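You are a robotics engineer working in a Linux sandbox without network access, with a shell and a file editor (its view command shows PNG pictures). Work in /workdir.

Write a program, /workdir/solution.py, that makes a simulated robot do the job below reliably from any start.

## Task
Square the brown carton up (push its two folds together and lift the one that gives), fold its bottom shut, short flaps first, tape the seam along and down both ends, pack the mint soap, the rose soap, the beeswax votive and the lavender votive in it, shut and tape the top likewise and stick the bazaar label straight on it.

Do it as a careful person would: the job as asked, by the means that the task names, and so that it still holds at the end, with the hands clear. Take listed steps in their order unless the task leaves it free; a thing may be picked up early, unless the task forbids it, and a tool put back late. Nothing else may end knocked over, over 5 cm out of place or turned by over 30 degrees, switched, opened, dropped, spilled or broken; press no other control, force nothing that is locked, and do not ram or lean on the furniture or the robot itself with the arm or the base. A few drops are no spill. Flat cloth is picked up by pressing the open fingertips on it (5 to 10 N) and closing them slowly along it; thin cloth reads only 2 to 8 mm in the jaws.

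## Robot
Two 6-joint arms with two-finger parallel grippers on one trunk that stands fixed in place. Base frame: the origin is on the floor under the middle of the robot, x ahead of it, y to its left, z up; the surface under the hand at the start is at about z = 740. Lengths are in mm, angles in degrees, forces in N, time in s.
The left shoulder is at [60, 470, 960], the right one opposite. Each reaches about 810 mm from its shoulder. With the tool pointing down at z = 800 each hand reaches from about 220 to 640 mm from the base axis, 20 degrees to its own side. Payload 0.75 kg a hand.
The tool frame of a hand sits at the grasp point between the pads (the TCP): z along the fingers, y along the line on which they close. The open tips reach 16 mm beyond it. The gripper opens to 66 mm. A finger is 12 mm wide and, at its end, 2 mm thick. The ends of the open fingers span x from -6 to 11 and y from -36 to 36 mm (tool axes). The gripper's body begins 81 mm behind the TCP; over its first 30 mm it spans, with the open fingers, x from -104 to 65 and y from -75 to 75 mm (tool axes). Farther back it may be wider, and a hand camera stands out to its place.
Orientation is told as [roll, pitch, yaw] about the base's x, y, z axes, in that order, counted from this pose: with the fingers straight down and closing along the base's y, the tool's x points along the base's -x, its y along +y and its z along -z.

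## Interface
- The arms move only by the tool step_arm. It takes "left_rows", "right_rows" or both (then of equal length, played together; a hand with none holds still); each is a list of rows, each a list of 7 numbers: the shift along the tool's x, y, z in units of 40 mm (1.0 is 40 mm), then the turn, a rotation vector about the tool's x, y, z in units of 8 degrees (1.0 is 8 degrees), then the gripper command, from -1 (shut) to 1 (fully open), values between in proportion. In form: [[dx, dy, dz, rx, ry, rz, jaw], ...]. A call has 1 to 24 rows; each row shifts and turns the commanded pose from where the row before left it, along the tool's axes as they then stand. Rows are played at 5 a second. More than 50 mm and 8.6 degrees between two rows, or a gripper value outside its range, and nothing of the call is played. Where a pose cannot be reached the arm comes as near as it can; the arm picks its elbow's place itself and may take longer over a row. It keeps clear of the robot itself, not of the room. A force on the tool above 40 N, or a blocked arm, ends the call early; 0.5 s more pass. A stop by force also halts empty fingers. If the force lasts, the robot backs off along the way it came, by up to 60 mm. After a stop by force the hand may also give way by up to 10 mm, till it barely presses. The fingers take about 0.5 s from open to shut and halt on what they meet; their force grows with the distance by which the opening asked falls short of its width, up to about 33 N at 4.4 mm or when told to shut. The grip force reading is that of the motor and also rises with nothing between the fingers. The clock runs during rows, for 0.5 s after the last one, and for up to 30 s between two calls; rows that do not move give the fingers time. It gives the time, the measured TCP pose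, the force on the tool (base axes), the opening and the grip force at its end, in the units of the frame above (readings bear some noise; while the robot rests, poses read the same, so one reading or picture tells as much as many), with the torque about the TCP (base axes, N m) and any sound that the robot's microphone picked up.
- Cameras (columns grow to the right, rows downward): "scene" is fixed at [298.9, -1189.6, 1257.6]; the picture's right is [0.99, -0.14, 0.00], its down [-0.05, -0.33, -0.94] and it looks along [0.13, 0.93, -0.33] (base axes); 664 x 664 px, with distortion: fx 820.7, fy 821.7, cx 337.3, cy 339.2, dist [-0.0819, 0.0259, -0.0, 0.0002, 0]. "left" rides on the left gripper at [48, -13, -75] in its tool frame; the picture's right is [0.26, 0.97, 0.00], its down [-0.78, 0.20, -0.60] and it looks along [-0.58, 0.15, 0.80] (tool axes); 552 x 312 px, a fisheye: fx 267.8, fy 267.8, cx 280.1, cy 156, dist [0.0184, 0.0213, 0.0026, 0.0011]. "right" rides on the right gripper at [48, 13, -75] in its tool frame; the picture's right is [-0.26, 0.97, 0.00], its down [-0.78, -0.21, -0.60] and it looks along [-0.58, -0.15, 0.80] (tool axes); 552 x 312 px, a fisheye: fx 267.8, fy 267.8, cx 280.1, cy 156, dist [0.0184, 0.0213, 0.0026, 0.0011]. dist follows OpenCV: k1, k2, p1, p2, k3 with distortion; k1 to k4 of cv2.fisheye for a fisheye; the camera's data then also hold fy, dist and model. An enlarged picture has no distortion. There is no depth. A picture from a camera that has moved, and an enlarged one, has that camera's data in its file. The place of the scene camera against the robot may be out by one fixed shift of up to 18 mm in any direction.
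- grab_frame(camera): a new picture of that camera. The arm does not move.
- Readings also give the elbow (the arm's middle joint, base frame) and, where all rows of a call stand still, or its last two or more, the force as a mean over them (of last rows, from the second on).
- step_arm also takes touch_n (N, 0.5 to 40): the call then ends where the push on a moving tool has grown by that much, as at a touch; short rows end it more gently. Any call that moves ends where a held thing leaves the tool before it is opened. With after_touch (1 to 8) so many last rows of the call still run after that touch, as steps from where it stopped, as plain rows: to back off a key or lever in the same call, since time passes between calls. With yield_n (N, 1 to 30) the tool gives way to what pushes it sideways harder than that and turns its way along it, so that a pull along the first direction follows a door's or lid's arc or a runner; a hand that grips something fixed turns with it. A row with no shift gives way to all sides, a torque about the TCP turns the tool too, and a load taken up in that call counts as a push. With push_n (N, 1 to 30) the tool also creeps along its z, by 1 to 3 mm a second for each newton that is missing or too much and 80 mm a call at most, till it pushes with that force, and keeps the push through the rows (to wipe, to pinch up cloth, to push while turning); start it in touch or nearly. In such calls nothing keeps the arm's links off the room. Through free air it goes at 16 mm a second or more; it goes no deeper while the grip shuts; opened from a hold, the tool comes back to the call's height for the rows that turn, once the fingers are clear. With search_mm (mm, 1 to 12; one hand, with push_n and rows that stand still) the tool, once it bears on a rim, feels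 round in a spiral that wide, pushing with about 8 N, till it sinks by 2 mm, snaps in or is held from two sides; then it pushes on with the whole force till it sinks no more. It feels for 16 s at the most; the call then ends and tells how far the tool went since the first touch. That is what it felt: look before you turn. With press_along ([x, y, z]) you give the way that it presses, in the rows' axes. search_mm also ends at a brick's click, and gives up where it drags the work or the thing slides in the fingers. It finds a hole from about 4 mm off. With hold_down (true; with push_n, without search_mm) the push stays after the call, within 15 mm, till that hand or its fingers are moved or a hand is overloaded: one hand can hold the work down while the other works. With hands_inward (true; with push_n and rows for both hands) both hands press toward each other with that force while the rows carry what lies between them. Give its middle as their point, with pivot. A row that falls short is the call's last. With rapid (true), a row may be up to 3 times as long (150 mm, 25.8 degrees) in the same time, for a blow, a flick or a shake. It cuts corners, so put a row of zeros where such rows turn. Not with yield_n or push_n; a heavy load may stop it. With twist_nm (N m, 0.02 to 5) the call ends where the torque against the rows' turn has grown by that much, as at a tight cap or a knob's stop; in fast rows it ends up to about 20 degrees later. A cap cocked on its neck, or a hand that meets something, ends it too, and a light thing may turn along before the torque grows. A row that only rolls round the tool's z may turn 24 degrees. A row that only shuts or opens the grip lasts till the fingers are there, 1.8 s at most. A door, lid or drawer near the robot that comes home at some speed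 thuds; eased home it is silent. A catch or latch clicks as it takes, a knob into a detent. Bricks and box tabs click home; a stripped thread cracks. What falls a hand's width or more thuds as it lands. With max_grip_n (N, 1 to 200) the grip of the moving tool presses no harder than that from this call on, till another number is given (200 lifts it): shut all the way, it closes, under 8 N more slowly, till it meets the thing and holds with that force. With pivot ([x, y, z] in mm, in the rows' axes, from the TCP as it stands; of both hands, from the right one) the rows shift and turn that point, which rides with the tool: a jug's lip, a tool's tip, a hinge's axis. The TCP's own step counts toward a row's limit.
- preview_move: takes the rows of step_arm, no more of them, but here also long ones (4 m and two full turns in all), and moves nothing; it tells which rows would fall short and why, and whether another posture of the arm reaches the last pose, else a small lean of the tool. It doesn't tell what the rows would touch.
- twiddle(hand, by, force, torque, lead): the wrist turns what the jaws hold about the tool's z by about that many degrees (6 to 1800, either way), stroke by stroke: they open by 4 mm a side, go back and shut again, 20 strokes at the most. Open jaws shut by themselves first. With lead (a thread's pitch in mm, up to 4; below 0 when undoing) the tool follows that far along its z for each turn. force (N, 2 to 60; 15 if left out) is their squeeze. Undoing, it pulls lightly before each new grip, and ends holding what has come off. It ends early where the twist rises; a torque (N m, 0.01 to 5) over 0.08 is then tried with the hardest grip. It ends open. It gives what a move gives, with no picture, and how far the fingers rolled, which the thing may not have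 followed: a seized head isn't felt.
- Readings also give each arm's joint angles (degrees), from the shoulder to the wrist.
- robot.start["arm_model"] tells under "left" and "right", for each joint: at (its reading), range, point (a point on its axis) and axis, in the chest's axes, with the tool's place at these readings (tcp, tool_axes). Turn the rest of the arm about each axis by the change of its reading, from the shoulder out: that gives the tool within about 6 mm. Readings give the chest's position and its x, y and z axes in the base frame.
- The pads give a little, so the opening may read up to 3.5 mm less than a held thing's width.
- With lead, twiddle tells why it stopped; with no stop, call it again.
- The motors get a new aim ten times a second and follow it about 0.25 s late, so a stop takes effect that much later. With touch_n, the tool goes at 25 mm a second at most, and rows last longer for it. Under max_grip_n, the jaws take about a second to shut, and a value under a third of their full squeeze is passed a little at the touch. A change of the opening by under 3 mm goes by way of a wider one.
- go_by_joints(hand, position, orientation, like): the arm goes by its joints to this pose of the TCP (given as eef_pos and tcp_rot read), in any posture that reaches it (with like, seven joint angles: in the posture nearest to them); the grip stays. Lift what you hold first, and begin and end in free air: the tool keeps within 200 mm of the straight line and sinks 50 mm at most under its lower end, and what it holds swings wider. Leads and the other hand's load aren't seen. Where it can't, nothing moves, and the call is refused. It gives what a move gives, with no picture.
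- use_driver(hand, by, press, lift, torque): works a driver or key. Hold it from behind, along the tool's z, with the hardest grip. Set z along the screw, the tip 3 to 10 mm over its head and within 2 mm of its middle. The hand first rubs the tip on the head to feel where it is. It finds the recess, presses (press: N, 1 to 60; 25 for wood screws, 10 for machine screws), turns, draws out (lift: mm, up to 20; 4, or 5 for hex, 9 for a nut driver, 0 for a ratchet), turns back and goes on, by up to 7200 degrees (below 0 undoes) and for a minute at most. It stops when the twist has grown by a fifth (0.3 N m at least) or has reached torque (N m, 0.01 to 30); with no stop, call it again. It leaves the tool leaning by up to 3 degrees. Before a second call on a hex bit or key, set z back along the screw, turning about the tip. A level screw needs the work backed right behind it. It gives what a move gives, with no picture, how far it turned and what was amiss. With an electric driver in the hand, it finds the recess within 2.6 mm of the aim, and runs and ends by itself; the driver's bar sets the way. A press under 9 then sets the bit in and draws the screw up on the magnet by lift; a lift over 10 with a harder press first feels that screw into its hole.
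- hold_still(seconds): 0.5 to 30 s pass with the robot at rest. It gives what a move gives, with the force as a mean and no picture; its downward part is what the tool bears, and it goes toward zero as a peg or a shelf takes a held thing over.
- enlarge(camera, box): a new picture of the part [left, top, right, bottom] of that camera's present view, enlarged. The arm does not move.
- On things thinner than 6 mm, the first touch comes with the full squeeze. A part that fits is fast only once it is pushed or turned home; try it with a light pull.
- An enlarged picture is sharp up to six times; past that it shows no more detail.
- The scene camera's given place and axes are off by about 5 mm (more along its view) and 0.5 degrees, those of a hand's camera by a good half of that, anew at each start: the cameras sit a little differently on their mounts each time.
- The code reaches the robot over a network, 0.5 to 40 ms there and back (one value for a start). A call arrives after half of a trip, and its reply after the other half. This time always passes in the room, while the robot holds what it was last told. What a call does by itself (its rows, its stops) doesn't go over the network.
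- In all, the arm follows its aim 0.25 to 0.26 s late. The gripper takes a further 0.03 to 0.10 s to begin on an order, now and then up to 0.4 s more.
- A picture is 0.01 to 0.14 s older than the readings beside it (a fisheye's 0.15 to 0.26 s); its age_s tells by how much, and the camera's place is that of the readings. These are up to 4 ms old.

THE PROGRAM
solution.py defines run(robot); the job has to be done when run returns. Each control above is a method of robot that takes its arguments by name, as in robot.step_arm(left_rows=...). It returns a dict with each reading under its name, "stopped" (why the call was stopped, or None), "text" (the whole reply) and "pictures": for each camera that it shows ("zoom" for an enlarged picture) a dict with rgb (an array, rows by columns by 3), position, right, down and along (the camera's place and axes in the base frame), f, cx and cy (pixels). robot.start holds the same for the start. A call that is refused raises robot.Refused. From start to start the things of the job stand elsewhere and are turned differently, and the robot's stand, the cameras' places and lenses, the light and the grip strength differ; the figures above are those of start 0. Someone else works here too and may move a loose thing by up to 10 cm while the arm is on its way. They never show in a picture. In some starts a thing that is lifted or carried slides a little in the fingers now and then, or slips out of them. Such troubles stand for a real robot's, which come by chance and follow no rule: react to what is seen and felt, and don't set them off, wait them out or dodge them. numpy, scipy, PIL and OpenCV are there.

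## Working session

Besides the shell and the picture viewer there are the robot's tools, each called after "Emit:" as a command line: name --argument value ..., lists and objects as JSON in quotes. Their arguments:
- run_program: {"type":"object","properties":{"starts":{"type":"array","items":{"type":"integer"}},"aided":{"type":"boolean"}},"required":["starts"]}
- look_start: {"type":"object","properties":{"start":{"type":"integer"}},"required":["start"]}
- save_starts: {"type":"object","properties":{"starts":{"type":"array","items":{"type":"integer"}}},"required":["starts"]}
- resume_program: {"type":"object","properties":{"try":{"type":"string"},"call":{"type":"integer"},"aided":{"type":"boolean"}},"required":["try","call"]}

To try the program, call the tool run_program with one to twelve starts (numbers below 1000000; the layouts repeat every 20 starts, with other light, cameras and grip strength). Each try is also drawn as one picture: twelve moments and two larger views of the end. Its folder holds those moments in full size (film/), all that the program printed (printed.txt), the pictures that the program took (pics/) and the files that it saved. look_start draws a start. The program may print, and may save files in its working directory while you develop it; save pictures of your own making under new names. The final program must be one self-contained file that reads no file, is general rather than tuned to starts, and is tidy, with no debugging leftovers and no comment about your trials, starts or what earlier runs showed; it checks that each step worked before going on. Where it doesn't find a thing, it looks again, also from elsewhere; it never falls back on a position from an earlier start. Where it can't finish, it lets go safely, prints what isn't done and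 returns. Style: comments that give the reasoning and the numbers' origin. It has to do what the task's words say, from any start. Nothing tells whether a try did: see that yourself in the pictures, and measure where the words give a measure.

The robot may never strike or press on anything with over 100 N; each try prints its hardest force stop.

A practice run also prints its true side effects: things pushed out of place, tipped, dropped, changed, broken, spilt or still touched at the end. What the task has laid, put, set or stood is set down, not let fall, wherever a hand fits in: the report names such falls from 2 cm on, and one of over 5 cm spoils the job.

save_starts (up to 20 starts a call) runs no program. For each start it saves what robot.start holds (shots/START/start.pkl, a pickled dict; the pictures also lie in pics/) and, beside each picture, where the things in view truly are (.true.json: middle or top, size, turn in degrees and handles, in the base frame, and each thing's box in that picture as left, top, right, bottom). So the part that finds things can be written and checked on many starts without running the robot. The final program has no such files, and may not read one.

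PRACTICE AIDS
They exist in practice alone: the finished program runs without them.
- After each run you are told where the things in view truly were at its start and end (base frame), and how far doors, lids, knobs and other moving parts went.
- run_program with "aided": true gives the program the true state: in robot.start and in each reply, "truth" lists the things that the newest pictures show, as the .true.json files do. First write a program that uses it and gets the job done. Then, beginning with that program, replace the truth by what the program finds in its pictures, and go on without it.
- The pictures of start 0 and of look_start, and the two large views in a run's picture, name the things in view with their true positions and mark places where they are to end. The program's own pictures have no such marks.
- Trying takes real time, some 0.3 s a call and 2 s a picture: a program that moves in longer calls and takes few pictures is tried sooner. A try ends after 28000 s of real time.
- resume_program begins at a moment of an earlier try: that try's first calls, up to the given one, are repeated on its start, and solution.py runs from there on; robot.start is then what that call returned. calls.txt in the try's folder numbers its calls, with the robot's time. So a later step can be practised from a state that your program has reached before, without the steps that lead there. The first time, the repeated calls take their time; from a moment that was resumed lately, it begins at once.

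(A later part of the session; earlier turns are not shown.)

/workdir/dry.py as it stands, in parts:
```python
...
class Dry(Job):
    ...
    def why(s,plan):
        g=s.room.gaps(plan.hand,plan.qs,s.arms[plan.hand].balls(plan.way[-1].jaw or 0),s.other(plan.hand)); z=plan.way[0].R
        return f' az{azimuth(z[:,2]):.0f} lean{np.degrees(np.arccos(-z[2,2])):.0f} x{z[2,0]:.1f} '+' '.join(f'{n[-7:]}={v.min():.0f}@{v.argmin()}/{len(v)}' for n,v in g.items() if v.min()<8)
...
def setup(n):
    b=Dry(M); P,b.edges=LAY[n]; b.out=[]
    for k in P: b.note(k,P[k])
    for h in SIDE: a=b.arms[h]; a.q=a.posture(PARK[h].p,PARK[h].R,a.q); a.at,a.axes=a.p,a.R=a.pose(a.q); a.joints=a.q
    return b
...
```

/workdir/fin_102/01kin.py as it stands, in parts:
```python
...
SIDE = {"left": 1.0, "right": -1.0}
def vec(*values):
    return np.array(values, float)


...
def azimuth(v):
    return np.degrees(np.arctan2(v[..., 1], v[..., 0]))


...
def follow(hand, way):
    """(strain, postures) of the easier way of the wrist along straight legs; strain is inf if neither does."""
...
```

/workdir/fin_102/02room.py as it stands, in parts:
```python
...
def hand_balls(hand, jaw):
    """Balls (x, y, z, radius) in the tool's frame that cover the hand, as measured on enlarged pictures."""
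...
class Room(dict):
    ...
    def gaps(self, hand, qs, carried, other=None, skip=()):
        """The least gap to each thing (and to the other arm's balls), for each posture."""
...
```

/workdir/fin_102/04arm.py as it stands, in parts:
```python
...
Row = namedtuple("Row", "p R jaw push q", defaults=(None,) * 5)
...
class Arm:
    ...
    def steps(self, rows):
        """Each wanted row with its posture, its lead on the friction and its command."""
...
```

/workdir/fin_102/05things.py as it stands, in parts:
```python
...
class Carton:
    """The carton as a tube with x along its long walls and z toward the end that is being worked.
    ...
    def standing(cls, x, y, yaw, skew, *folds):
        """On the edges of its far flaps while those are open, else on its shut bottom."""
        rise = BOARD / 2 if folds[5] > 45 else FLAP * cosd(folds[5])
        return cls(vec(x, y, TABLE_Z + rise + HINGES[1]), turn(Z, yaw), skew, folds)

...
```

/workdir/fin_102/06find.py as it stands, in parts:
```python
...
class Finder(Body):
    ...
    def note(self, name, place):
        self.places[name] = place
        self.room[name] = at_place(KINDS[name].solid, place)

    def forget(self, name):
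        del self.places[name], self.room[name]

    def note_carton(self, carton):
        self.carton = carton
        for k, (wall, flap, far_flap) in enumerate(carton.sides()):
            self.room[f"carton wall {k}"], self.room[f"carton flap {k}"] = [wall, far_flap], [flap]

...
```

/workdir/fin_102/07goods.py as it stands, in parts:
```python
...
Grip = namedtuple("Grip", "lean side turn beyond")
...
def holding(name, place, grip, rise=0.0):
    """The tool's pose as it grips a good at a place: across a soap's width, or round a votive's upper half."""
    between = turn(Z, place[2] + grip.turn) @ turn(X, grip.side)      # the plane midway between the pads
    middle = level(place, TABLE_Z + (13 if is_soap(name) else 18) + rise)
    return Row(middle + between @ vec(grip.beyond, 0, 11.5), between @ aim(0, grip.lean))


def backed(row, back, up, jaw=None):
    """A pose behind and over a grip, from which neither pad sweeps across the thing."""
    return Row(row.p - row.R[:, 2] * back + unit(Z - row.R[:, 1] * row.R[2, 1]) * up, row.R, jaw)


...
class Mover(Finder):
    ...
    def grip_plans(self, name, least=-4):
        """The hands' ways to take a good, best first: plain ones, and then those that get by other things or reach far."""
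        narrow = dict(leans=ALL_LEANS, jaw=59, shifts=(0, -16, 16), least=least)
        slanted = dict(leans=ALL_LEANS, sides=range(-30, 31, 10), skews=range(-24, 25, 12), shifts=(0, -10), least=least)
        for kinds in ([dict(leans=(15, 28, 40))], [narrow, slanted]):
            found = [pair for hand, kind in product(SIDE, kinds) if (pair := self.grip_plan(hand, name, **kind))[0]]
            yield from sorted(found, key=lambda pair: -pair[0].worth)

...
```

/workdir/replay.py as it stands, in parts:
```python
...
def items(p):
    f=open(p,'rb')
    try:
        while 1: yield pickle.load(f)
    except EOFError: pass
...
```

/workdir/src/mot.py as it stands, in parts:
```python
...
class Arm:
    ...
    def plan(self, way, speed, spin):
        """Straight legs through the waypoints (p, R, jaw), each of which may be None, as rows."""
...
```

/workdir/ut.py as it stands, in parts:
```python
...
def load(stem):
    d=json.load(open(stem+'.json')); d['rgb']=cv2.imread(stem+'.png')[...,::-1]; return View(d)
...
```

```bash
cd /workdir; cat fin/04arm.py; cat dry.py; cat mk.sh
```

```text
# ---------------------------------------------------------------- driving the arms

# The joints' friction and give, from readings in free air and against the table.
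DEAD_BAND = vec(0.14, 0.62, 0.4, 0.2, 0.22, 0.2)      # how far a joint trails its command
SAG = vec(0, -0.8, -0.42, 0, 0, 0)                    # what the arm's own weight adds to that
STIFF = vec(72, 330, 280, 40, 80, 20)                 # N m a radian
ROW_MM, ROW_DEG = 36.0, 6.2      # a row's limits (50 mm, 8.6 degrees), less room for the lead on friction
OPEN, SHUT = 66.0, 0.0
NO_LOAD = np.zeros((0, 4))      # a load is a list of balls in the tool's frame

# A wanted pose with the jaws' opening and the force to push with; what is left out stays as it was.
Row = namedtuple("Row", "p R jaw push q", defaults=(None,) * 5)
STAY = Row()
Plan = namedtuple("Plan", "hand way qs gap worth")


def tip_row(tip, R, jaw=None, push=None):
    return Row(tcp(tip, R), R, jaw, push)


class Errors(namedtuple("Errors", "joints shift camera tilt")):
    """How an arm truly differs from its readings: its joints' zeros, its shoulder's place and its camera's mount."""

    @classmethod
    def of(cls, x):
        return cls(*np.split(x, [6, 9, 12]))

    def true_pose(self, hand, p, R, q):
        (p0, R0), (p1, R1) = tool_pose(hand, q), tool_pose(hand, q + self.joints)
        return p + p1 - p0 + self.shift, R1 @ R0.T @ R


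class Arm:
    """One arm: where it truly is (at, axes), what is wanted (p, R, q), and the command sent to get that."""

    def __init__(self, hand, reply):
        self.hand, self.errors = hand, Errors.of(np.zeros(15))
        self.bias, self.trim, self.push, self.load = SAG, np.zeros(6), NIL, NO_LOAD
        self.jaw = min(OPEN, reply[hand + "_opening"])
        self.read(reply)
        self.restart(*self.neutral())

    def read(self, reply):
        h = self.hand
        self.reading = (vec(*reply[h + "_eef_pos"]),
                        Rotation.from_euler("xyz", reply[h + "_tcp_rot"], degrees=True).as_matrix() @ DOWN,
                        np.delete(vec(*reply[h + "_joint angles"]), 2))
        self.opening = reply[h + "_opening"]
        self.correct(self.errors)

    def correct(self, errors):
        self.errors = errors
        self.at, self.axes = errors.true_pose(self.hand, *self.reading)
        self.joints = self.reading[2] + errors.joints

    @property
    def tip(self):
        return self.at + self.axes[:, 2] * 16

    @property
    def busy(self):
        return self.push.any() or len(self.load) > 0

    def pose(self, q):
        p, R = tool_pose(self.hand, q)
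        return p + self.errors.shift, R

    def posture(self, p, R, like):
        return nearest_posture(self.hand, p - self.errors.shift, R, like)

    def command(self, q, lead=0.0):
        return tool_pose(self.hand, q - self.errors.joints + self.bias + self.trim + lead)

    def present(self):
        """The posture that puts the tool where it stands; near the wrist's dead point, the joints as read."""
        found = postures(self.hand, self.at - self.errors.shift, self.axes)
        return next((q for q in found if np.abs(q - self.joints).max() < 10), self.joints)

    def neutral(self):
        """The command that would hold the tool where it stands."""
        return self.command(self.present())

    def restart(self, p, R):
        """The command is known to be this pose; what is wanted is where the tool stands."""
        self.sent, self.push = (p, R), NIL
        self.p, self.R, self.q = self.at, self.axes, self.joints
        q = nearest_posture(self.hand, p, R, self.reading[2])
        self.lead = np.zeros(6) if q is None else np.clip((q - self.reading[2] - self.bias - self.trim) / DEAD_BAND, -1, 1)

    def resync(self, share=1.0):
        """After a move through free air, the command must be about the one that leaves the tool here.

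        The rows only tell changes, so what is known of the command drifts, by a degree in a thousand calls.
        """
        (p0, R0), (p, R) = self.sent, self.command(self.present(), self.lead * DEAD_BAND)
        self.sent = p0 + (p - p0) * share, R0 @ from_rotvec(rotvec(R0.T @ R) * share)
        if share == 1:
            self.p, self.R, self.q = self.at, self.axes, self.present()

    def balls(self, jaw=None):
        return np.vstack([hand_balls(self.hand, max(self.jaw, self.opening) if jaw is None else jaw), self.load])

    def filled(self, way):
        """The way from the wanted pose on, with nothing left out."""
        rows = [Row(self.p, self.R, self.jaw, self.push)]
        for row in way:
            rows.append(Row(*(old if new is None else new for old, new in zip(rows[-1], row))))
        return rows

    def glide(self, start, goal, jaw, speed):
        """Rows that turn all joints evenly to a posture, which also passes the wrist's dead point."""
        marks = np.linspace(0, 1, 41)
        places, axes = self.pose(start + (goal - start) * marks[:, None])
        spins = np.array([norm(rotvec(a.T @ b)) for a, b in zip(axes, axes[1:])])
        cost = np.maximum(norm(np.diff(places, axis=0)) / min(ROW_MM, speed / 5), spins / ROW_DEG)
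        total = np.r_[0, np.cumsum(np.maximum(cost, np.abs(goal - start).max() / 40 / 12) + 1e-6)]
        ts = np.interp(np.linspace(0, total[-1], math.ceil(total[-1]) + 1)[1:], total, marks)
        return [Row(*self.pose(q), jaw, NIL, q) for q in start + (goal - start) * ts[:, None]]

    def steps(self, rows):
        """Each wanted row with its posture, its lead on the friction and its command."""
        last, lead, steps = self.q, self.lead, []
        for row in rows:
            q = self.posture(row.p, row.R, last) if row.q is None else row.q
            if q is None or np.abs(q - last).max() > 45:
                raise Trouble(f"the {self.hand} arm cannot reach {np.round(row.p)} that way")
            lead = np.clip(lead + (q - last) / 0.12, -1, 1)
            # To push, each joint is told to go on by as much as it gives under that force.
            elbow, wrist, axes, _ = chain(self.hand, q)
            levers = row.p - np.array([shoulder(self.hand)] * 2 + [elbow] + [wrist] * 3)
            give = np.degrees(np.cross(axes, levers) @ row.push / 1000 / STIFF)
            steps.append((row._replace(q=q), lead, self.command(q, lead * DEAD_BAND + give)))
            last = q
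        return steps

    def encode(self, steps):
        """The steps as step_arm takes them, and the commands that they come to within its limits."""
        (p0, R0), rows, commands = self.sent, [], []
        for row, _, (p, R) in steps:
            shift, spin = R0.T @ (p - p0), rotvec(R0.T @ R)
            shift, spin = shift * 49.5 / max(norm(shift), 49.5), spin * 8.5 / max(norm(spin), 8.5)
            p0, R0 = p0 + R0 @ shift, R0 @ from_rotvec(spin)
            rows.append([float(a) for a in (*shift / 40, *spin / 8, np.clip(row.jaw / 33 - 1, -1, 1))])
            commands.append((p0, R0))
        return rows, commands

    def played(self, steps, commands, stop, short):
        (self.p, self.R, self.jaw, self.push, self.q), self.lead, _ = steps[-1]
        self.sent = commands[-1]
        if stop or short and not self.push.any():      # the command is then the measured pose
            self.restart(*self.neutral())


class Body:
    """The robot's calls, with both arms' true poses kept in the base frame."""

    def __init__(self, robot):
        self.robot, self.room, self.heard = robot, Room(), ""
        self.arms = {hand: Arm(hand, robot.start) for hand in SIDE}
        self.left, self.right = self.arms.values()
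        self.casts = dict.fromkeys(SIDE, np.ones(3))

    def call(self, name, **arguments):
        try:
            reply = getattr(self.robot, name)(**arguments)
        except self.robot.Refused as refusal:
            raise Trouble(f"a call was refused: {refusal}") from refusal
        if "left_eef_pos" in reply:
            for arm in self.arms.values():
                arm.read(reply)
        self.heard += f"{reply.get('heard') or ''} "
        return reply

    def play(self, rows, may_stop=False, **options):
        """Plays wanted rows for one hand or both. A stop is Trouble, or else its reason is returned."""
        while any(rows.values()):
            steps = {hand: self.arms[hand].steps(some)[:24] for hand, some in rows.items()}
            coded = {hand: self.arms[hand].encode(some) for hand, some in steps.items()}
            reply = self.call("step_arm", **{hand + "_rows": coded[hand][0] for hand in rows}, **options)
            # A row that falls short is the call's last too; the rows after it are still tried.
            stop, short = reply["stopped"], {key.split()[0]: why for key, why in reply.items() if "out of reach" in key}
            named = re.search(r"row (\d+)", f"{stop} {short}")
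            count = int(named.group(1)) if named else 24
            for hand in rows:
                self.arms[hand].played(steps[hand][:count], coded[hand][1][:count], stop, hand in short)
            # A flap that springs from between the fingers also stops the call, which is no harm.
            if stop and ("left the tool" not in stop or any(len(self.arms[hand].load) for hand in rows)):
                if may_stop:
                    return stop
                raise Trouble(f"the {' and '.join(rows)} hand was stopped: {stop}")
            rows = {hand: some[count:] for hand, some in rows.items()}
        return None

    def together(self, ways, speed=60.0, **options):
        """Moves the hands along straight legs, leg by leg in step."""
        rows = {hand: [] for hand in ways}
        ways = [self.arms[hand].filled(way) for hand, way in ways.items()]
        for legs in zip(*(zip(way, way[1:]) for way in ways)):
            spins = [rotvec(a.R.T @ b.R) for a, b in legs]
            n = math.ceil(max(*(norm(b.p - a.p) / min(ROW_MM, speed / 5) for a, b in legs),
                              *(norm(spin) / ROW_DEG for spin in spins), 1) - 1e-6)
            for some, (a, b), spin in zip(rows.values(), legs, spins):
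                some += [Row(a.p + (b.p - a.p) * t, a.R @ from_rotvec(spin * t), b.jaw, a.push + (b.push - a.push) * t)
                         for t in np.arange(1, n + 1) / n]
        return self.play(rows, **options)

    def move(self, hand, *way, **options):
        return self.together({hand: way}, **options)

    def other(self, hand):
        """The balls round the other arm."""
        arm = self.left if hand == "right" else self.right
        points, radii = arm_balls(arm.hand, arm.q, arm.balls())
        return points[0], radii

    def choose(self, hand, options, jaw=SHUT, skip=(), enough=20.0, other=None, bare=False):
        """Of several (way, merit), the one that the arm follows best and with most room; None if it reaches none.

        With bare, the hand's load is left out, as one that is meant to come close to things.
        """
        best, balls = None, hand_balls(hand, jaw) if bare else self.arms[hand].balls(jaw)
        for way, merit in sorted(options, key=lambda option: -option[1]):
            if best and merit + enough <= best.worth:
                break
            way = self.arms[hand].filled(way)[1:] if any(row.p is None or row.R is None for row in way) else way
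            strain, qs = follow(hand, way)
            if qs is not None and not (best and merit + enough - 20 * strain <= best.worth):
                # The table's height is known well, so the hand may come 15 mm nearer to it than to other things.
                gap = min(gaps.min() + 15 * (name == "table")
                          for name, gaps in self.room.gaps(hand, qs, balls, other, skip).items())
                # A millimetre of overlap weighs three times as much as one of spare room.
                worth = merit + min(gap, enough) + 2 * min(gap, 0) - 20 * strain - norm(qs[0] - self.arms[hand].q) / 100
                if not best or worth > best.worth:
                    best = Plan(hand, way, qs, gap, worth)
        return best

    def go(self, hand, row, like=None, speed=200.0):
        """Goes to a pose through free air, round what stands in the room."""
        arm = self.arms[hand]
        jaw, arm.trim = arm.jaw if row.jaw is None else row.jaw, np.zeros(6)
        if np.abs(arm.joints - arm.q).max() > 20:      # the wrist has gone the other way round its dead point
            arm.resync()
        goal = arm.posture(row.p, row.R, arm.q if like is None else like)
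        for _ in range(3):
            balls = arm.balls(max(jaw, arm.opening))
            vias = goal is not None and self.room.route(hand, arm.q, goal, balls, self.other(hand))
            if not vias:
                raise Trouble(f"the {hand} arm finds no way to {np.round(row.p)}")
            rows = [each for a, b in zip([arm.q] + vias, vias) for each in arm.glide(a, b, jaw, speed)]
            self.play({hand: rows + rows[-1:]})
            there = norm(arm.at - row.p) < 16 and np.abs(arm.joints - goal).max() < 5
            arm.resync(0.25 if there else 1)
            if there:
                return
        raise Trouble(f"the {hand} arm stays short of {np.round(row.p)}")

    def settle(self, *hands):
        """In free air: takes out what is left between the wanted pose and the true one."""
        for _ in range(3):
            arms = [arm for arm in map(self.arms.get, hands) if norm(arm.p - arm.at) > 1.5]
            if not arms:
                return
            for arm in arms:
                error = arm.q - arm.joints
                off = np.abs(error) > 0.14
                # Only a joint that was pulled the right way and fell short needs more, and only at this place.
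                arm.trim = np.clip(arm.trim + np.where(off & (arm.lead * error > 0), error, 0), -1, 1)
                arm.lead = np.where(off, np.sign(error), arm.lead)
            self.together({arm.hand: [STAY] for arm in arms})

    def begin(self, plan, what):
        """Goes to the start of a planned way and returns that way."""
        if plan is None:
            raise Trouble(f"no way is found to {what}")
        self.go(plan.hand, plan.way[0], plan.qs[0])
        self.settle(plan.hand)
        return plan.way

    def feel(self, hand, direction, reach, step=3.0, lag=3.0):
        """Steps along a direction and tells whether the hand was held up; it is left pressing by about lag mm.

        Friction makes the force reading jump by 10 N in free air, so a touch is told by the tool falling
        behind its command instead; and as a joint may stick for one step, it has to do so twice.
        """
        arm = self.arms[hand]
        behind = [(arm.p - arm.at) @ direction] * 3
        for _ in range(math.ceil(reach / step) + 2):
            if self.move(hand, Row(arm.p + direction * step), may_stop=True):
                return True
            behind.append((arm.p - arm.at) @ direction)
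            excess = behind[-1] - np.median(behind[-5:-2])
            if excess > max(lag, 1.3 * step) and min(np.diff(behind[-3:])) > 0.5 * step:
                self.move(hand, Row(arm.p - direction * (excess - lag)))
                return True
        return False

    def look(self, hand):
        arm, picture = self.arms[hand], self.call("grab_frame", camera=hand)["pictures"][hand]
        view = View(picture, hand, *arm.reading, self.casts[hand]).corrected(arm.errors)
        for each in self.arms.values():
            points, radii = arm_balls(each.hand, each.joints, hand_balls(each.hand, each.opening))
            view.hide(points[0], radii)
        return view
"""kinematic dry run of the plans: python3 dry.py layouts..."""
exec(open('/workdir/flib.py').read())
st=pickle.load(open('/workdir/shots/0/start.pkl','rb'))
class M: start=st
LAY=pickle.load(open('/workdir/layouts.pkl','rb'))
def tape_contrast(v,c): return np.ones(100)
class Dry(Job):
    rows=0; out=[]; width=46
    def play(s,rows,may_stop=False,**o):
        for h,some in rows.items():
            a=s.arms[h]; st=a.steps(some); a.played(st,a.encode(st)[1],None,False); a.at,a.axes,a.joints=a.p,a.R,a.q; a.opening=max(a.jaw,s.width if a.jaw<1 else 0)
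        s.rows+=len(some)+2.5
    def look(s,h):
        class W:
            def sample(s,*a): return np.ones((4,4))
        return W()
    def refit(s,n,v): s.note(n,s.places[n]); return True
    def feel(s,*a,**k): return True
    def fit_carton(s,views,make,guesses,spread): return Fit(guesses[0],1,100,np.zeros(12))
    def see_label(s,m,h): s.look_at('right',m,280,s.carton.yaw,25); return 0
    def see_packed(s,n,p): s.note(n,np.r_[p,FLOOR]); return True
    def push_open(s,l,r,u,k): s.move('left',*l.way); s.move('right',*r.way,Row(r.way[-1].p+Z*100))
    def take_gun(s): s.width=22; super().take_gun(); s.width=46
    def lay_strip(s): super().lay_strip(); s.width=46; s.n_strips+=1
    n_strips=0
    def fit_gun(s): return Fit(vec(*GRIP,53,0,0),1,50,0)
    def is_taped(s):
        if s.n_strips==0: return False
        r=super().is_taped(); s.n_strips=0; return r
    def see_gun_in_hand(s):
        p,R=s.gun; s.right.load=np.column_stack([p+GUN_BALLS[:,:3]@R.T,GUN_BALLS[:,3]]); return True
    def roll(s,*m,**k):
        s.width=24 if m[-1][:2]==(90,-9) else 22; r=super().roll(*m,**k); return r+X*20*(m[-1][:2]==(-122,9))-Z*9*(m[-1][0]==124)
    def why(s,plan):
        g=s.room.gaps(plan.hand,plan.qs,s.arms[plan.hand].balls(plan.way[-1].jaw or 0),s.other(plan.hand)); z=plan.way[0].R
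        return f' az{azimuth(z[:,2]):.0f} lean{np.degrees(np.arccos(-z[2,2])):.0f} x{z[2,0]:.1f} '+' '.join(f'{n[-7:]}={v.min():.0f}@{v.argmin()}/{len(v)}' for n,v in g.items() if v.min()<8)
    def begin(s,plan,what):
        if plan and (plan.gap<4 or plan.worth<-5 or V): s.out.append(f'{plan.hand[0]}:{what}:{plan.gap:.0f}/{plan.worth:.0f}'+(s.why(plan) if V else ''))
        if what.startswith('set the') and 'carton wall 0' not in s.room or what.startswith('set') and plan and plan.way[0].p[2]<900: s.out.append('MOVE '+what[8:12])
        return super().begin(plan,what)
def setup(n):
    b=Dry(M); P,b.edges=LAY[n]; b.out=[]
    for k in P: b.note(k,P[k])
    for h in SIDE: a=b.arms[h]; a.q=a.posture(PARK[h].p,PARK[h].R,a.q); a.at,a.axes=a.p,a.R=a.pose(a.q); a.joints=a.q
    return b
V=os.environ.get('V')
if __name__=='__main__':
  for n in map(int,sys.argv[1:]):
    b=setup(n); t0=time.time()
    try:
        for what,step in b.steps()[1:]:
            t=time.time(); step()
            if time.time()-t>25: b.out.append(f'[{what} {time.time()-t:.0f}s]')
    except Trouble as e: b.out.append(f'TROUBLE {what}: {e}')
    print(n,f'{time.time()-t0:.0f}s sim {b.rows/5:.0f}',' | '.join(b.out),flush=True)
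#!/bin/bash
# mk.sh exp.py [checkpoint file]
(cat fin/*.py dev.py; echo "STATE = '$([ -n "$2" ] && cat $2)'"; cat $1) > solution.py; python3 -m py_compile solution.py && echo ok $2
```

```bash
cd /workdir; nproc; cat > /tmp/f1.py <<'E'
import sys; sys.path.insert(0,'/workdir')
from dry import *
b=setup(13); print({k:np.round(v) for k,v in b.places.items()}, b.edges)
name='lavender votive'
for n in ('flat carton','mint soap','rose soap','beeswax votive'): b.forget(n)
b.note_carton(Carton.standing(400,-195,133,0,0,-25,0,-25,90,90,90,90))
b.note(name,vec(701,32,0))
print(list(b.room))
for least in (-4,-9):
    print(least,[(p.hand,round(p.gap),round(p.worth),g) for p,g in b.grip_plans(name,least)])
res=[]
for hand in SIDE:
  for lean,az,shift in product(range(32,90,4),range(-180,180,5),(0,-8)):
    g=Grip(lean,0,az,shift); row=holding(name,b.places[name],g)
    way=[backed(row,35,40,59),row,Row(row.p+Z*60,row.R)]
    st,qs=follow(hand,way)
    if qs is not None:
        gs=b.room.gaps(hand,qs,hand_balls(hand,59),None,(name,))
        gs={k:round(v.min()+15*(k=='table')) for k,v in gs.items()}
        res.append((min(gs.values()),hand,g,round(st,2),{k:v for k,v in gs.items() if v<10}))
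res.sort(key=lambda r:-r[0])
for r in res[:15]: print(r)
E
python3 /tmp/f1.py; tail -30 runs/102_start133/calls.txt | cut -c1-150
```

```text
2
{'flat carton': array([ 460., -125.,  -90.]), 'beeswax votive': array([401.,  97.,  82.]), 'lavender votive': array([643., 102., 173.]), 'mint soap': array([ 413.,  246., -174.]), 'rose soap': array([516., 263., -86.]), 'label': array([625., 220.,   0.]), 'tape gun': array([ 504., -451.,   10.])} (290.0, 340.0)
['table', 'stand', 'leaflet', 'lavender votive', 'label', 'tape gun', 'carton wall 0', 'carton flap 0', 'carton wall 1', 'carton flap 1', 'carton wall 2', 'carton flap 2', 'carton wall 3', 'carton flap 3']
-4 []
-9 []
664 1224.7 s step_arm
665 1224.7 s grab_frame
666 1226.7 s step_arm
667 1226.7 s grab_frame
668 1231.6 s step_arm
669 1235.0 s step_arm
670 1235.0 s grab_frame
671 1236.3 s step_arm
672 1237.3 s step_arm
673 1238.2 s step_arm
674 1239.2 s step_arm
675 1242.5 s step_arm
676 1242.5 s grab_frame
677 1247.9 s step_arm
678 1249.2 s step_arm
679 1249.2 s grab_frame
680 1256.1 s step_arm
681 1257.4 s step_arm
682 1261.8 s step_arm
683 1261.8 s grab_frame
684 1263.8 s step_arm
685 1263.8 s grab_frame
686 1268.7 s step_arm
687 1272.1 s step_arm
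688 1272.1 s grab_frame
689 1273.6 s step_arm
690 1274.7 s step_arm
691 1275.8 s step_arm
692 1276.9 s step_arm
693 1280.3 s step_arm
```

```bash
cd /workdir; awk '$2>85 && $2<185' runs/102_start133/calls.txt | tr '\n' ';' | sed 's/step_arm/S/g; s/grab_frame/G/g'; echo; ls runs/102_start133/pics | grep png | head -40 | tr '\n' ' '; ls runs/102_start133/film
```

```text
41 88.6 s S;42 90.7 s S;43 90.7 s G;44 96.1 s S;45 98.7 s S;46 114.5 s S;47 117.8 s S;48 118.5 s S;49 119.3 s S;50 120.0 s S;51 120.0 s G;52 121.1 s S;53 121.8 s S;54 122.5 s S;55 123.7 s S;56 126.8 s S;57 128.3 s S;58 130.2 s S;59 135.3 s S;60 135.3 s G;61 137.7 s S;62 137.7 s G;63 143.0 s S;64 148.3 s S;65 149.8 s S;66 149.8 s G;67 156.3 s S;68 158.4 s S;69 161.6 s S;70 164.5 s S;71 165.2 s S;72 165.9 s S;73 166.6 s S;74 166.6 s G;75 166.6 s G;76 168.7 s S;77 169.4 s S;78 170.1 s S;79 170.8 s S;80 171.5 s S;81 172.2 s S;82 172.9 s S;83 173.6 s S;84 174.3 s S;85 176.7 s S;86 177.4 s S;87 178.1 s S;88 178.8 s S;89 179.5 s S;90 180.2 s S;91 180.9 s S;92 181.6 s S;93 182.3 s S;94 183.5 s S;95 184.6 s S;
000_left.png 000_right.png 000_scene.png 001_left.png 002_right.png 006_left.png 007_left.png 011_left.png 015_left.png 019_left.png 021_left.png 025_left.png 029_left.png 033_right.png 034_right.png 038_right.png 042_right.png 045_right.png 047_right.png 051_right.png 055_right.png 065_left.png 077_left.png 079_left.png 084_left.png 094_left.png 095_right.png 131_left.png 133_right.png 144_left.png 147_right.png 172_left.png 176_right.png 206_left.png 209_right.png 216_left.png 219_right.png 232_left.png 235_right.png 251_left.png 00_0s.png
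01_44s.png
02_89s.png
03_143s.png
04_207s.png
05_296s.png
06_430s.png
07_599s.png
08_822s.png
09_960s.png
10_1124s.png
11_1280s.png
```

View /workdir/runs/102_start133/film/03_143s.png

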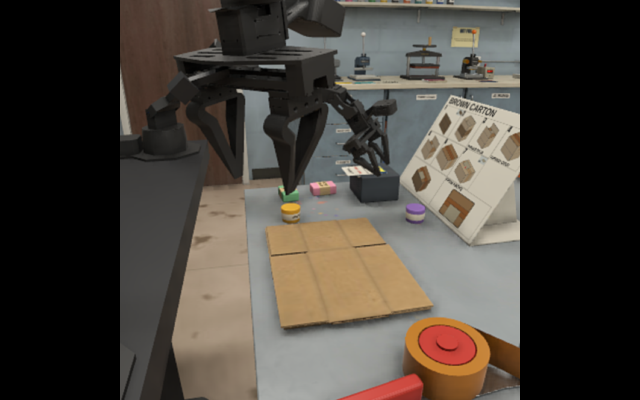

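```bash
cd /workdir; python3 - <<'E'
import cv2,numpy as np,json
ims=[]
for n in ('065','077','079','084'):
    im=cv2.imread(f'runs/102_start133/pics/{n}_left.png'); cv2.putText(im,n,(5,25),0,0.9,(0,0,255),2); ims.append(cv2.resize(im,None,fx=1.4,fy=1.4))
    try: print(n,{k:v for k,v in json.load(open(f'runs/102_start133/pics/{n}_left.json')).items() if k in('position','along')})
    except Exception as e: print(e)
cv2.imwrite('/tmp/m133.png',np.vstack([np.hstack(ims[:2]),np.hstack(ims[2:])]))
E
sed -n 1,125p fin/08open.py
```

```text
065 {'position': [532.8, 149.5, 854.6], 'along': [0.7271, -0.6276, -0.2785]}
077 {'position': [640.2, 147.8, 1052.8], 'along': [0.0111, -0.1014, -0.9948]}
079 {'position': [575.9, 68.3, 1014.2], 'along': [0.4336, -0.1023, -0.8952]}
084 {'position': [675.0, 150.5, 1004.2], 'along': [0.0697, -0.3805, -0.9221]}


# ---------------------------------------------------------------- squaring the carton and standing it up

OVERBEND = 139.0      # a crease springs back by about 40 %, so the walls are pressed to their stop at 135
LEEWAY = 11.0      # the left fingertip comes down this far off its fold, so as not to land on it


def flat_outline(place, margin=0.0):
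    return block(level(place, TABLE_Z), place[2], vec(LONG + WIDE, 2 * (HINGES[1] + FLAP), 0) + 2 * margin)


def folds_apart(a, b):
    """How far the flat carton's two folds are from each other at two places."""
    return sum(norm(level(a - b, 0) + (heading(a[2]) - heading(b[2])) * s * (LONG + WIDE) / 2) for s in (1, -1))


def dragged(place, spot, stroke):
    """The flat carton's places as a spot of it is drawn along; friction resists turning as if at 130 mm out."""
    places = [place]
    for _ in range(6):
        lever = np.cross(Z, turn(Z, places[-1][2]) @ spot)
        spin = lever @ stroke / 6 / (130 ** 2 + spot @ spot)
        places.append(places[-1] + stroke / 6 - lever * spin + Z * math.degrees(spin))
    return places


def fold_arc(left_fold, u, skew):
    """Where the right fold is when the walls stand at that angle."""
    return left_fold + u * (LONG + WIDE * cosd(skew)) + Z * WIDE * sind(skew)


def at_fold(foot, R, height):
    """A leaning hand whose lower fingertip stands on the table, opened till the upper one is that high over foot.

    A flat carton gives only if it is pushed within a millimetre or two of its creases' axes; pushed
    at its boards' outer corners, it locks. The arm is not that exact, but the table and the jaws are.
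    """
    across = R[:, 1] * np.sign(R[2, 1])
    span = height / across[2]
    return tip_row(foot + Z * height - across * span / 2, R, max(span - 5, SHUT))      # each tip is 2.5 thick


class Opener(Mover):
    """Turns the flat carton into a tube that stands with its bottom flaps up."""

    def squaring_plans(self, place, least):
        """The left and the right hand's ways to square the carton at a place; None if worth less than least."""
        u, found = heading(place[2]), []
        for skip, offset in product(((), tuple(GOODS)), (0, -25, 25)):
            fold = level(place, TABLE_Z) - u * (LONG + WIDE) / 2 + np.cross(Z, u) * offset
            options = {"left": [], "right": []}
            for lean, roll, yaw in product((32, 27, 37), (90, -90), (0, -15, 15, -30, 30)):
                merit = -abs(yaw) / 5 - abs(lean - 32) / 2 - abs(offset) / 15 - 5 * len(skip) / 4
                # Each hand leans from outside, the left one more in the end, to clear the rising wall.
                R, end = aim(place[2] + yaw, lean, roll), aim(place[2] + yaw, 43, roll)
                options["left"].append(([at_fold(fold - u * LEEWAY + Z * z, R, BOARD) for z in (70, 0)]
                                        + [at_fold(fold - u * back + Z * z, end, BOARD) for back, z in ((18, 12), (30, 32))],
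                                        merit))
                R, height = aim(place[2] + 180 + yaw, lean, roll), BOARD + WIDE * sind(2)
                options["right"].append(([at_fold(fold + u * (LONG + WIDE + 7) + Z * z, R, height) for z in (70, 0)]
                                         + [at_fold(fold_arc(fold, u, skew), R, height) for skew in (45, 90, OVERBEND)], merit))
            plans = [self.choose(hand, options[hand], 12, ("flat", "carton", *skip), 12) for hand in SIDE]
            if all(plans) and min(plan.worth for plan in plans) > least:
                found.append(plans)
        return max(found, key=lambda plans: plans[0].worth + plans[1].worth, default=None)

    def standing_plan(self, lying):
        """The right hand's way to pinch the upper bottom flap, let the tube hang from it and stand it on the spot."""
        az, hinge = lying.yaw + 90, lying.hinge(1)
        hang = vec(max(hinge[0] - 18, 350), np.clip(hinge[1], -260, -130), 990)
        goal = self.spot + heading(SEAM - 90) * (WIDE + BOARD) / 2 + Z * (TABLE_Z + 2 * HINGES[1] + FLAP)
        options = []
        for lean, roll, side in product((85, 77, 69), (90, -90), (0, -15, 15, -30, 30)):
            def pose(p, az, lean):
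                return Row(p - aim(az, lean)[:, 2] * FLAP / 2, aim(az, lean, roll) @ turn(Y, side))
            # The hand comes in slanting, over the robot's stand. The hanging tube bends the crease by 5 degrees.
            ahead = hinge - heading(az) * 68
            options.append(([pose(ahead + Z * 50, az, 66), pose(ahead - Z * 8, az, 66), pose(hinge, az, lean),
                             pose(hinge + Z * 50, az, lean), pose(hinge + (hang - hinge) * 0.8 + Z * 8, az, 55),
                             pose(hang, az, -5), pose(goal + Z * 30, SEAM - 90, -5), pose(goal + Z * 2, SEAM - 90, -5),
                             pose(goal + Z * 62, SEAM - 90, 5)],
                            -abs(side) / 5 - (85 - lean) / 4))
        return self.choose("right", options, 60, ("flat", "carton", *GOODS), 15)

    def squaring_place(self):
        """The nearest place for the flat carton at which both hands can square it, and their plans for that."""
        here = self.places["flat carton"]
        others = [vec(*place) for place in product(range(380, 481, 25), range(-320, -139, 20), range(-110, -59, 10))]
        fixed = footprint(self.room["tape gun"] + self.room["label"])
        for place in [here] + sorted(others, key=lambda other: folds_apart(other, here)):
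            least = -9 if place is here else 2      # a drag falls short, so it aims at a clearly better place
            if place is not here and apart(fixed, [flat_outline(place)]).min() < 20:
                continue
            left_fold = level(place, 0) - heading(place[2]) * (LONG + WIDE) / 2
            standing = self.standing_plan(Carton.lying(*left_fold[:2], place[2], 80))
            if standing and standing.worth > least and (plans := self.squaring_plans(place, least)):
                return place, plans
        raise Trouble("there is no place where both hands can square the carton")

    def drag(self, goal, kept_free):
        """One stroke toward the goal with the open fingertips pressed on the flat carton."""
        place, options = self.places["flat carton"], []
        fixed = footprint(self.room["tape gun"] + self.room["label"])
        nearest = min(apart(fixed, [flat_outline(place)]).min(), 12)
        for a, b in product(range(-150, 151, 50), (-40, 0, 40)):      # on the walls, which do not give
            spot = vec(a, b, 0)
            start, end = (level(x, TABLE_Z + 12) + turn(Z, x[2]) @ spot for x in (place, goal))
            for share in (1.15, 0.6):
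                stroke = (end - start) * share
                places = dragged(place, spot, stroke)
                if min(apart(fixed, [flat_outline(x)]).min() for x in places) >= nearest - 2:
                    for lean in (5, 20, 35):
                        R = aim(azimuth(start - shoulder("right")), lean)
                        way = [tip_row(tip, R, OPEN) for tip in (start + Z * 50, start, start + stroke)]
                        options.append((way, -folds_apart(places[-1], goal) / 2 - lean / 5, places))
        plan = self.choose("right", [option[:2] for option in options], OPEN, ("flat", *GOODS))
        if plan is None:
            raise Trouble("the flat carton cannot be drawn nearer")
        places = next(places for way, _, places in options if way is plan.way)
        swept = [flat_outline(x, 10) for x in places]
        for name in self.in_the_way(swept, [plan]):
            self.clear_away(name, swept + kept_free)
        self.park("left")
        _, start, end = self.begin(plan, "drag the carton")
```

View /tmp/m133.png

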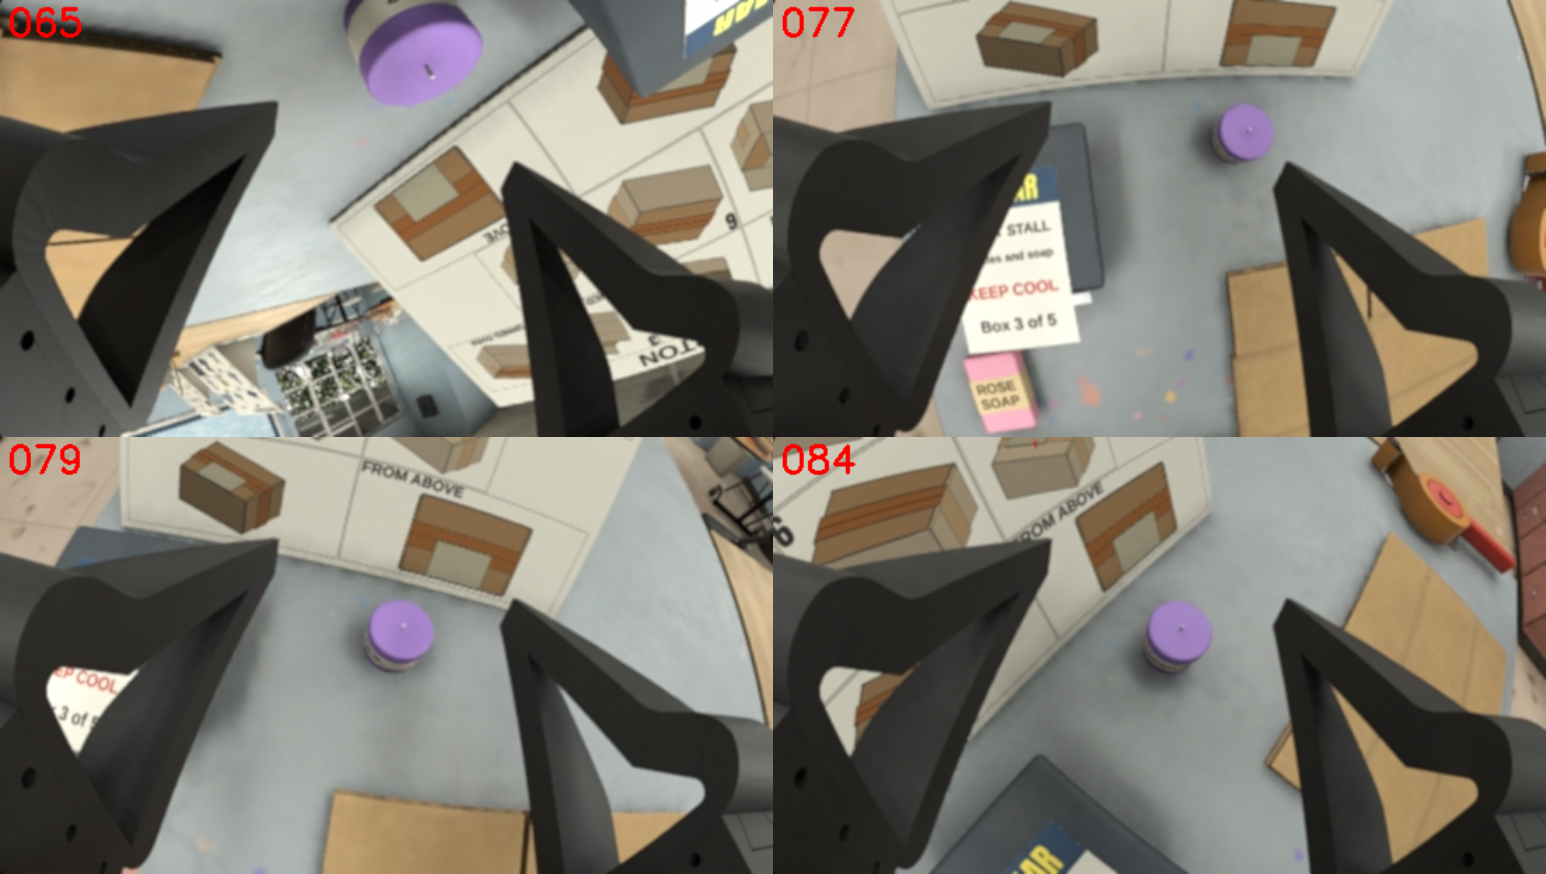

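```bash
cd /workdir; cat > /tmp/f2.py <<'E'
import sys; sys.path.insert(0,'/workdir')
from dry import *
import dry
take=Dry.take
def t(s,name,plan,grip):
    if 'votive' in name and (grip.side or grip.beyond or grip.lean>30): print('   ',name,plan.hand,np.round(s.places[name]),grip,'az',round(azimuth(plan.way[1].R[:,2])),'jaw',plan.way[0].jaw,'gap',round(plan.gap),round(plan.worth),np.round(plan.qs.max(0)[1]),s.why(plan),flush=True)
    return take(s,name,plan,grip)
Dry.take=t
for n in map(int,sys.argv[1:]):
    b=setup(n); print(n)
    try:
        for what,step in b.steps()[1:int(os.environ.get('N',11))]: step()
    except Trouble as e: print('TROUBLE',what,e)
    print('  ',' | '.join(b.out))
E
python3 /tmp/f2.py 13; cat runs/102_start133/pics/065_left.json; cat dev.py | head -120; cat all.py; cat x4.py
```

```text
13
    lavender votive left [643. 102. 173.] Grip(lean=32, side=30, turn=135, beyond=0) az -13 jaw 66.0 gap 3 -9 62.0  az-13 lean43 x-0.5  votive=-23@3/7
   l:grip the lavender votive:3/-9 | MOVE lave | l:bend a flap:-0/-8 | l:bend a flap:4/-15 | MOVE rose | MOVE lave | MOVE bees | MOVE mint | r:set the mint soap down:6/-9 | MOVE rose | r:set the beeswax votive down:3/-13 | MOVE lave | r:set the lavender votive down:3/-2
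{"position": [532.8, 149.5, 854.6], "right": [0.6802, 0.6037, 0.4157], "down": [-0.0927, -0.4917, 0.8658], "along": [0.7271, -0.6276, -0.2785], "f": 267.8, "cx": 280.1, "cy": 156.0, "fy": 267.8, "dist": [0.0184, 0.0213, 0.0026, 0.0011], "model": "fisheye", "age_s": 0.203}

import pickle, base64, time, zlib
np.set_printoptions(suppress=True, linewidth=200, precision=1)
LOG = open('log.txt', 'w'); REC = open('rec.pkl', 'wb'); VIEWS = open('views.pkl', 'wb')
def log(*a): print(*a, file=LOG, flush=True)
Base = [c for c in list(globals().values()) if isinstance(c, type) and issubclass(c, Body)][-1]
class Dev(Base):
    def __init__(s, robot):
        s.n = 0; s.truth = {}; s.fresh = set(); s.stage = ''; s.t = 0
        for t in robot.start.get('truth') or []: s.truth[t['name']] = t
        super().__init__(robot)
    def call(s, name, **k):
        s.n += 1
        r = super().call(name, **k); s.t = r.get('t', s.t)
        pickle.dump((s.n, name, k, {a: x for a, x in r.items() if a not in ('pictures', 'arm_model', 'text')}), REC); REC.flush()
        if r.get('pictures'): s.fresh = set(t['name'] for t in r.get('truth') or [])
        for t in r.get('truth') or []: s.truth[t['name']] = t
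        if set((r.get('heard') or 'rip').split(', ')) - {'rip'}: log(f'  [{s.n}] heard', r['heard'])
        for a in r:
            if 'out of reach' in a: log(f'  [{s.n}] SHORT',a[:5],r[a][:90])
        if r.get('stopped'): log(f'  [{s.n}] STOP', r['stopped'][:80])
        if name == 'grab_frame' and k['camera'] != 'scene':
            h = k['camera']
            pickle.dump(dict(n=s.n, stage=s.stage, hand=h, pic=r['pictures'][h], truth=copy.deepcopy(s.truth), fresh=s.fresh,
                             arms={a.hand: (a.reading, a.opening, np.concatenate(a.errors)) for a in s.arms.values()}), VIEWS); VIEWS.flush()
        return r
    def fit_carton(s, *a):
        f = super().fit_carton(*a); log(f'   [{s.n}] see', f.x.round()[:8], round(f.share, 2), f.count); return f
    def begin(s, plan, what):
        if plan and (plan.gap < 3 or plan.worth < -16 or what.startswith('set')):
            z = plan.way[0].R[:, 2]; log(f'   [{s.n}] {plan.hand} {what}: gap {plan.gap:.0f} worth {plan.worth:.0f} az {azimuth(z):.0f} lean {np.degrees(np.arccos(-z[2])):.0f}')
        return super().begin(plan, what)
    def save(s, tag):
        """checkpoint for resume"""
        d = {k: v for k, v in s.__dict__.items() if k not in ('robot', 'arms', 'left', 'right', 'room', 'views')}
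        plain = lambda v: ('Carton', v.__dict__) if isinstance(v, Carton) else ('Box', tuple(v)) if isinstance(v, Box) else ('Errors', tuple(v)) if isinstance(v, Errors) else ('Row', tuple(v)) if isinstance(v, Row) else ('', v)
        state = ({k: plain(v) for k, v in d.items()}, {n: [plain(x) for x in bs] for n, bs in s.room.items()}, {h: {k: plain(v) for k, v in a.__dict__.items()} for h, a in s.arms.items()})
        open(f'ck_{s.n}_{tag}.txt', 'w').write(base64.b64encode(zlib.compress(pickle.dumps(state))).decode())
    def load(s, text):
        def full(kind, v):
            if kind == 'Carton': c = Carton.__new__(Carton); c.__dict__.update(v); return c
            return globals()[kind](*v) if kind else v
        d, room, arms = pickle.loads(zlib.decompress(base64.b64decode(text)))
        s.__dict__.update({k: full(*v) for k, v in d.items()}); s.room.clear(); s.room.update({n: [full(*x) for x in bs] for n, bs in room.items()})
        for h, a in s.arms.items(): a.__dict__.update({k: full(*v) for k, v in arms[h].items()}); a.read(s.robot.start)
    def snap(s, name, centre, half=230):
        if not hasattr(s, 'scene'): s.scene = {k: v for k, v in s.call('grab_frame', camera='scene')['pictures']['scene'].items() if k != 'rgb'}
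        c = s.scene; d = centre - vec(*c['position']); d = vec(d @ c['right'], d @ c['down'], d @ c['along']); px = d[:2] / d[2] * c['f'] + vec(c['cx'], c['cy'])
        r = min(c['f'] * half / norm(d), 331); px = np.clip(px, r, 663 - r)
        im = s.call('enlarge', camera='scene', box=[int(a) for a in (*(px - r), *(px + r))])['pictures']['zoom']['rgb']
        cv2.imwrite(f's{s.n:03d}_{name}.jpg', np.asarray(im)[..., ::-1])
    def tell(s, tag=''):
        T = s.truth; g = lambda n, k='now': T.get('brown carton ' + n, {}).get(k, np.nan)
        log(f'[{s.n}] t={s.t:.0f} {tag} | inside', np.array(g('inside', 'centre')), g('inside', 'yaw'), 'tilt', g('inside', 'tilt'), 'walls', [g(n + ' wall') for n in ('left', 'right', 'back')],
            'bottom', [g(n + ' bottom flap') for n in ('left', 'right', 'front', 'back')], 'top', [g(n + ' top flap') for n in ('left', 'right', 'front', 'back')])
def guarded(f):
    def run(robot):
        b = Dev(robot)
        if STATE: b.load(STATE)
        try: f(b)
        except Trouble as e: log(f'[{b.n}] TROUBLE', b.stage, e); b.snap('trouble', vec(420, -200, 820), 380)
        except KeyboardInterrupt as e: log(f'[{b.n}] CAP',b.stage,e); b.snap('cap', vec(420, -200, 820), 300)
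        except Exception: import traceback; log(traceback.format_exc()[-900:])
    return run
def guninfo(b, tag=''):
    t = b.truth['red tape gun']; a = b.right; p, R = b.gun; f = getattr(b, 'gun_fit', None)
    log(f'[{b.n}] gun', tag, 'fresh', 'red tape gun' in b.fresh, 'true in tool', a.axes.T @ (vec(*t['centre']) - a.at), 'fit', p, f and (f.x, round(f.share, 2), f.count), 'o', a.opening)
    log('     ', {k: v for k, v in t.items() if k not in ('name', 'box')})
def traced(name,fmt):
    f=getattr(Dev,name)
    def g(s,*a,**k):
        h=len(s.heard); r=f(s,*a,**k); log(f'    [{s.n}]',name,fmt(s,a,r),s.heard[h:].count('rip') if name!='lay_strip' else ''); return r
    setattr(Dev,name,g)
def unfolded(b,v):
    c=b.carton; s,u=np.meshgrid(np.arange(-200,200,.5),np.arange(-60,60,.5))
    P=c.top+np.clip(s,-113.4,113.4)[...,None]*c.R[:,0]+u[...,None]*c.R[:,1]-Z*np.maximum(np.abs(s)-113.4,0)[...,None]
    px=v.pixels(P).astype(np.float32); im=cv2.remap(v.rgb[...,::-1],px[...,0],px[...,1],cv2.INTER_CUBIC)
    for x in range(-180,201,20): cv2.putText(im,str(x),((x+200)*2-10,10),0,.3,(0,0,0))
    return im
@guarded
def run(b):
    steps=b.steps(); first=getattr(b,'done',0)
    for i,(what,step) in list(enumerate(steps))[first:]:
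        def logged():
            try: step()
            except Trouble as e: log(f'[{b.n}] trouble in',what,':',e); raise
        b.stage=what
        if b.t>2700: raise KeyboardInterrupt('time')
        try: b.attempt(logged)
        except (Trouble,KeyboardInterrupt) as e:
            if not (7<=i<=10 or i==12): raise
            log(f'[{b.n}] SKIP',what,e); b.snap('skip',b.carton.p+Z*20,250); b.let_go()
        b.done=i+1; b.__dict__.pop('gun_fit',None)
        if i in (3,6,11,12): b.tell(what)
        if 7<=i<=10:
            t=b.truth.get(what[9:],{}); c=b.carton; log(f'[{b.n}] t={b.t:.0f}',what,(vec(*t.get('centre',NIL))-c.p)@c.R,'yaw',round(wrap(t.get('yaw',0)-c.yaw)),'tilt',t.get('tilt'))
        if i in (4,10,12,14): b.snap(what[-6:].replace(' ',''),b.carton.p+Z*20,200)
        b.save(str(i))
    log(f'[{b.n}] t={b.t:.0f} DONE')
traced('is_taped',lambda s,a,r:r)
traced('press_wall',lambda s,a,r:r[3])
traced('steer',lambda s,a,r:round(s.aside))
traced('fit_gun',lambda s,a,r:(r.x.round(),round(r.share,2)))
traced('see_packed',lambda s,a,r:r)
traced('see_label',lambda s,a,r:(r,s.carton.yaw,s.carton.top,{k:v for k,v in s.truth.get('bazaar label',{}).items() if k in('centre','yaw','tilt')}))
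for _n in ('bend','crease_short','carry','push_open','lay_strip','peel_label','take','pull_apart'):
    def _w(name):
        f=getattr(Dev,name)
        def g(s,*a,**k):
            s.count=getattr(s,'count',{}); key=(s.stage,name,a[:2] if name=='bend' else a[:1] if name=='take' else 0); s.count[key]=s.count.get(key,0)+1
            if s.count[key]>dict(carry=5,lay_strip=3,crease_short=5,take=5).get(name,3): raise KeyboardInterrupt(name)
            log(f'  [{s.n}]',name,*[x for x in a if isinstance(x,(str,int,bool))]); return f(s,*a,**k)
        setattr(Dev,name,g)
    _w(_n)
_roll=Dev.roll
def _r(s,*m,**k):
    h=len(s.heard); w=_roll(s,*m,**k); s.tr=getattr(s,'tr',[])+[(s.n,m[-1],w.round(),s.right.opening,s.heard[h:].strip())]; pickle.dump(s.tr,open('tape.pkl','wb')); return w
Dev.roll=_r
_tc=tape_contrast
def tape_contrast(v,c):
    d=_tc(v,c); log('    contrast',v.hand,*[f'{np.nanmin(x)*100:.0f}/{np.isnan(x).sum()}' if np.isfinite(x).any() else '-' for x in (d[:15],d[15:86],d[86:])]); return d
@guarded
def run(b):
    b.survey(); home=b.places['tape gun']; b.gun_place=home
    k=int(round(b.truth['mint soap']['centre'][0])); target={624:(700,-575,72),351:(690,-560,-100),350:(740,-490,45),297:(590,-560,100)}[k]
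    def where(tag): t=b.truth['red tape gun']; log(f'[{b.n}]',tag,t['centre'],t['yaw'],t.get('tilt'),'seen',b.places.get('tape gun'))
    where('home'); options=[]
    for lean, side, roll in product(range(-45, 61, 15), range(-30, 31, 10), (0, 180)):
        a, c = (Row(level(at, GUN_Z) + turn(Z, at[2]) @ TAIL, turn(Z, at[2]) @ turn(X, slant) @ aim(0, lean, roll)) for at, slant in ((home, 0), (vec(*target), side)))
        options.append(([backed(a, 35, 40, 58), a, c, backed(c, 35, 40)], - abs(side) / 3))
    plan = b.either_hand(options, 58, "tape gun")
    _, grip, end, away = b.begin(plan, "get at the tape gun")
    b.move(plan.hand, grip, Row(jaw=SHUT), *[STAY] * 4, end, Row(jaw=58), STAY, STAY, away)
    b.recover('tape gun'); where('displaced')
    f=Dev.drag_gun
    def g(s,goal): f(s,goal); where('dragged')
    Dev.drag_gun=g
    b.tidy(); where('end')
```

```bash
cd /workdir; cat > solution.py <<'E'
import cv2, numpy as np
def run(robot):
    def show(tag):
        r=robot.grab_frame(camera='left'); cv2.imwrite(tag+'.png',np.asarray(r['pictures']['left']['rgb'])[...,::-1])
        s=robot.grab_frame(camera='scene')
        print(tag,[(t['centre'],t.get('tilt')) for t in s['truth'] if t['name']=='lavender votive'],r['left_eef_pos'],r['left_tcp_rot'],r['left_opening'],r['left_wrist_force'])
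    show('at_row')
    for jaw in (58,52,48,44):
        robot.step_arm(left_rows=[[0,0,0,0,0,0,jaw/33-1]]*2,max_grip_n=20); show(f'j{jaw}')
E
```

```text
(no output)
```

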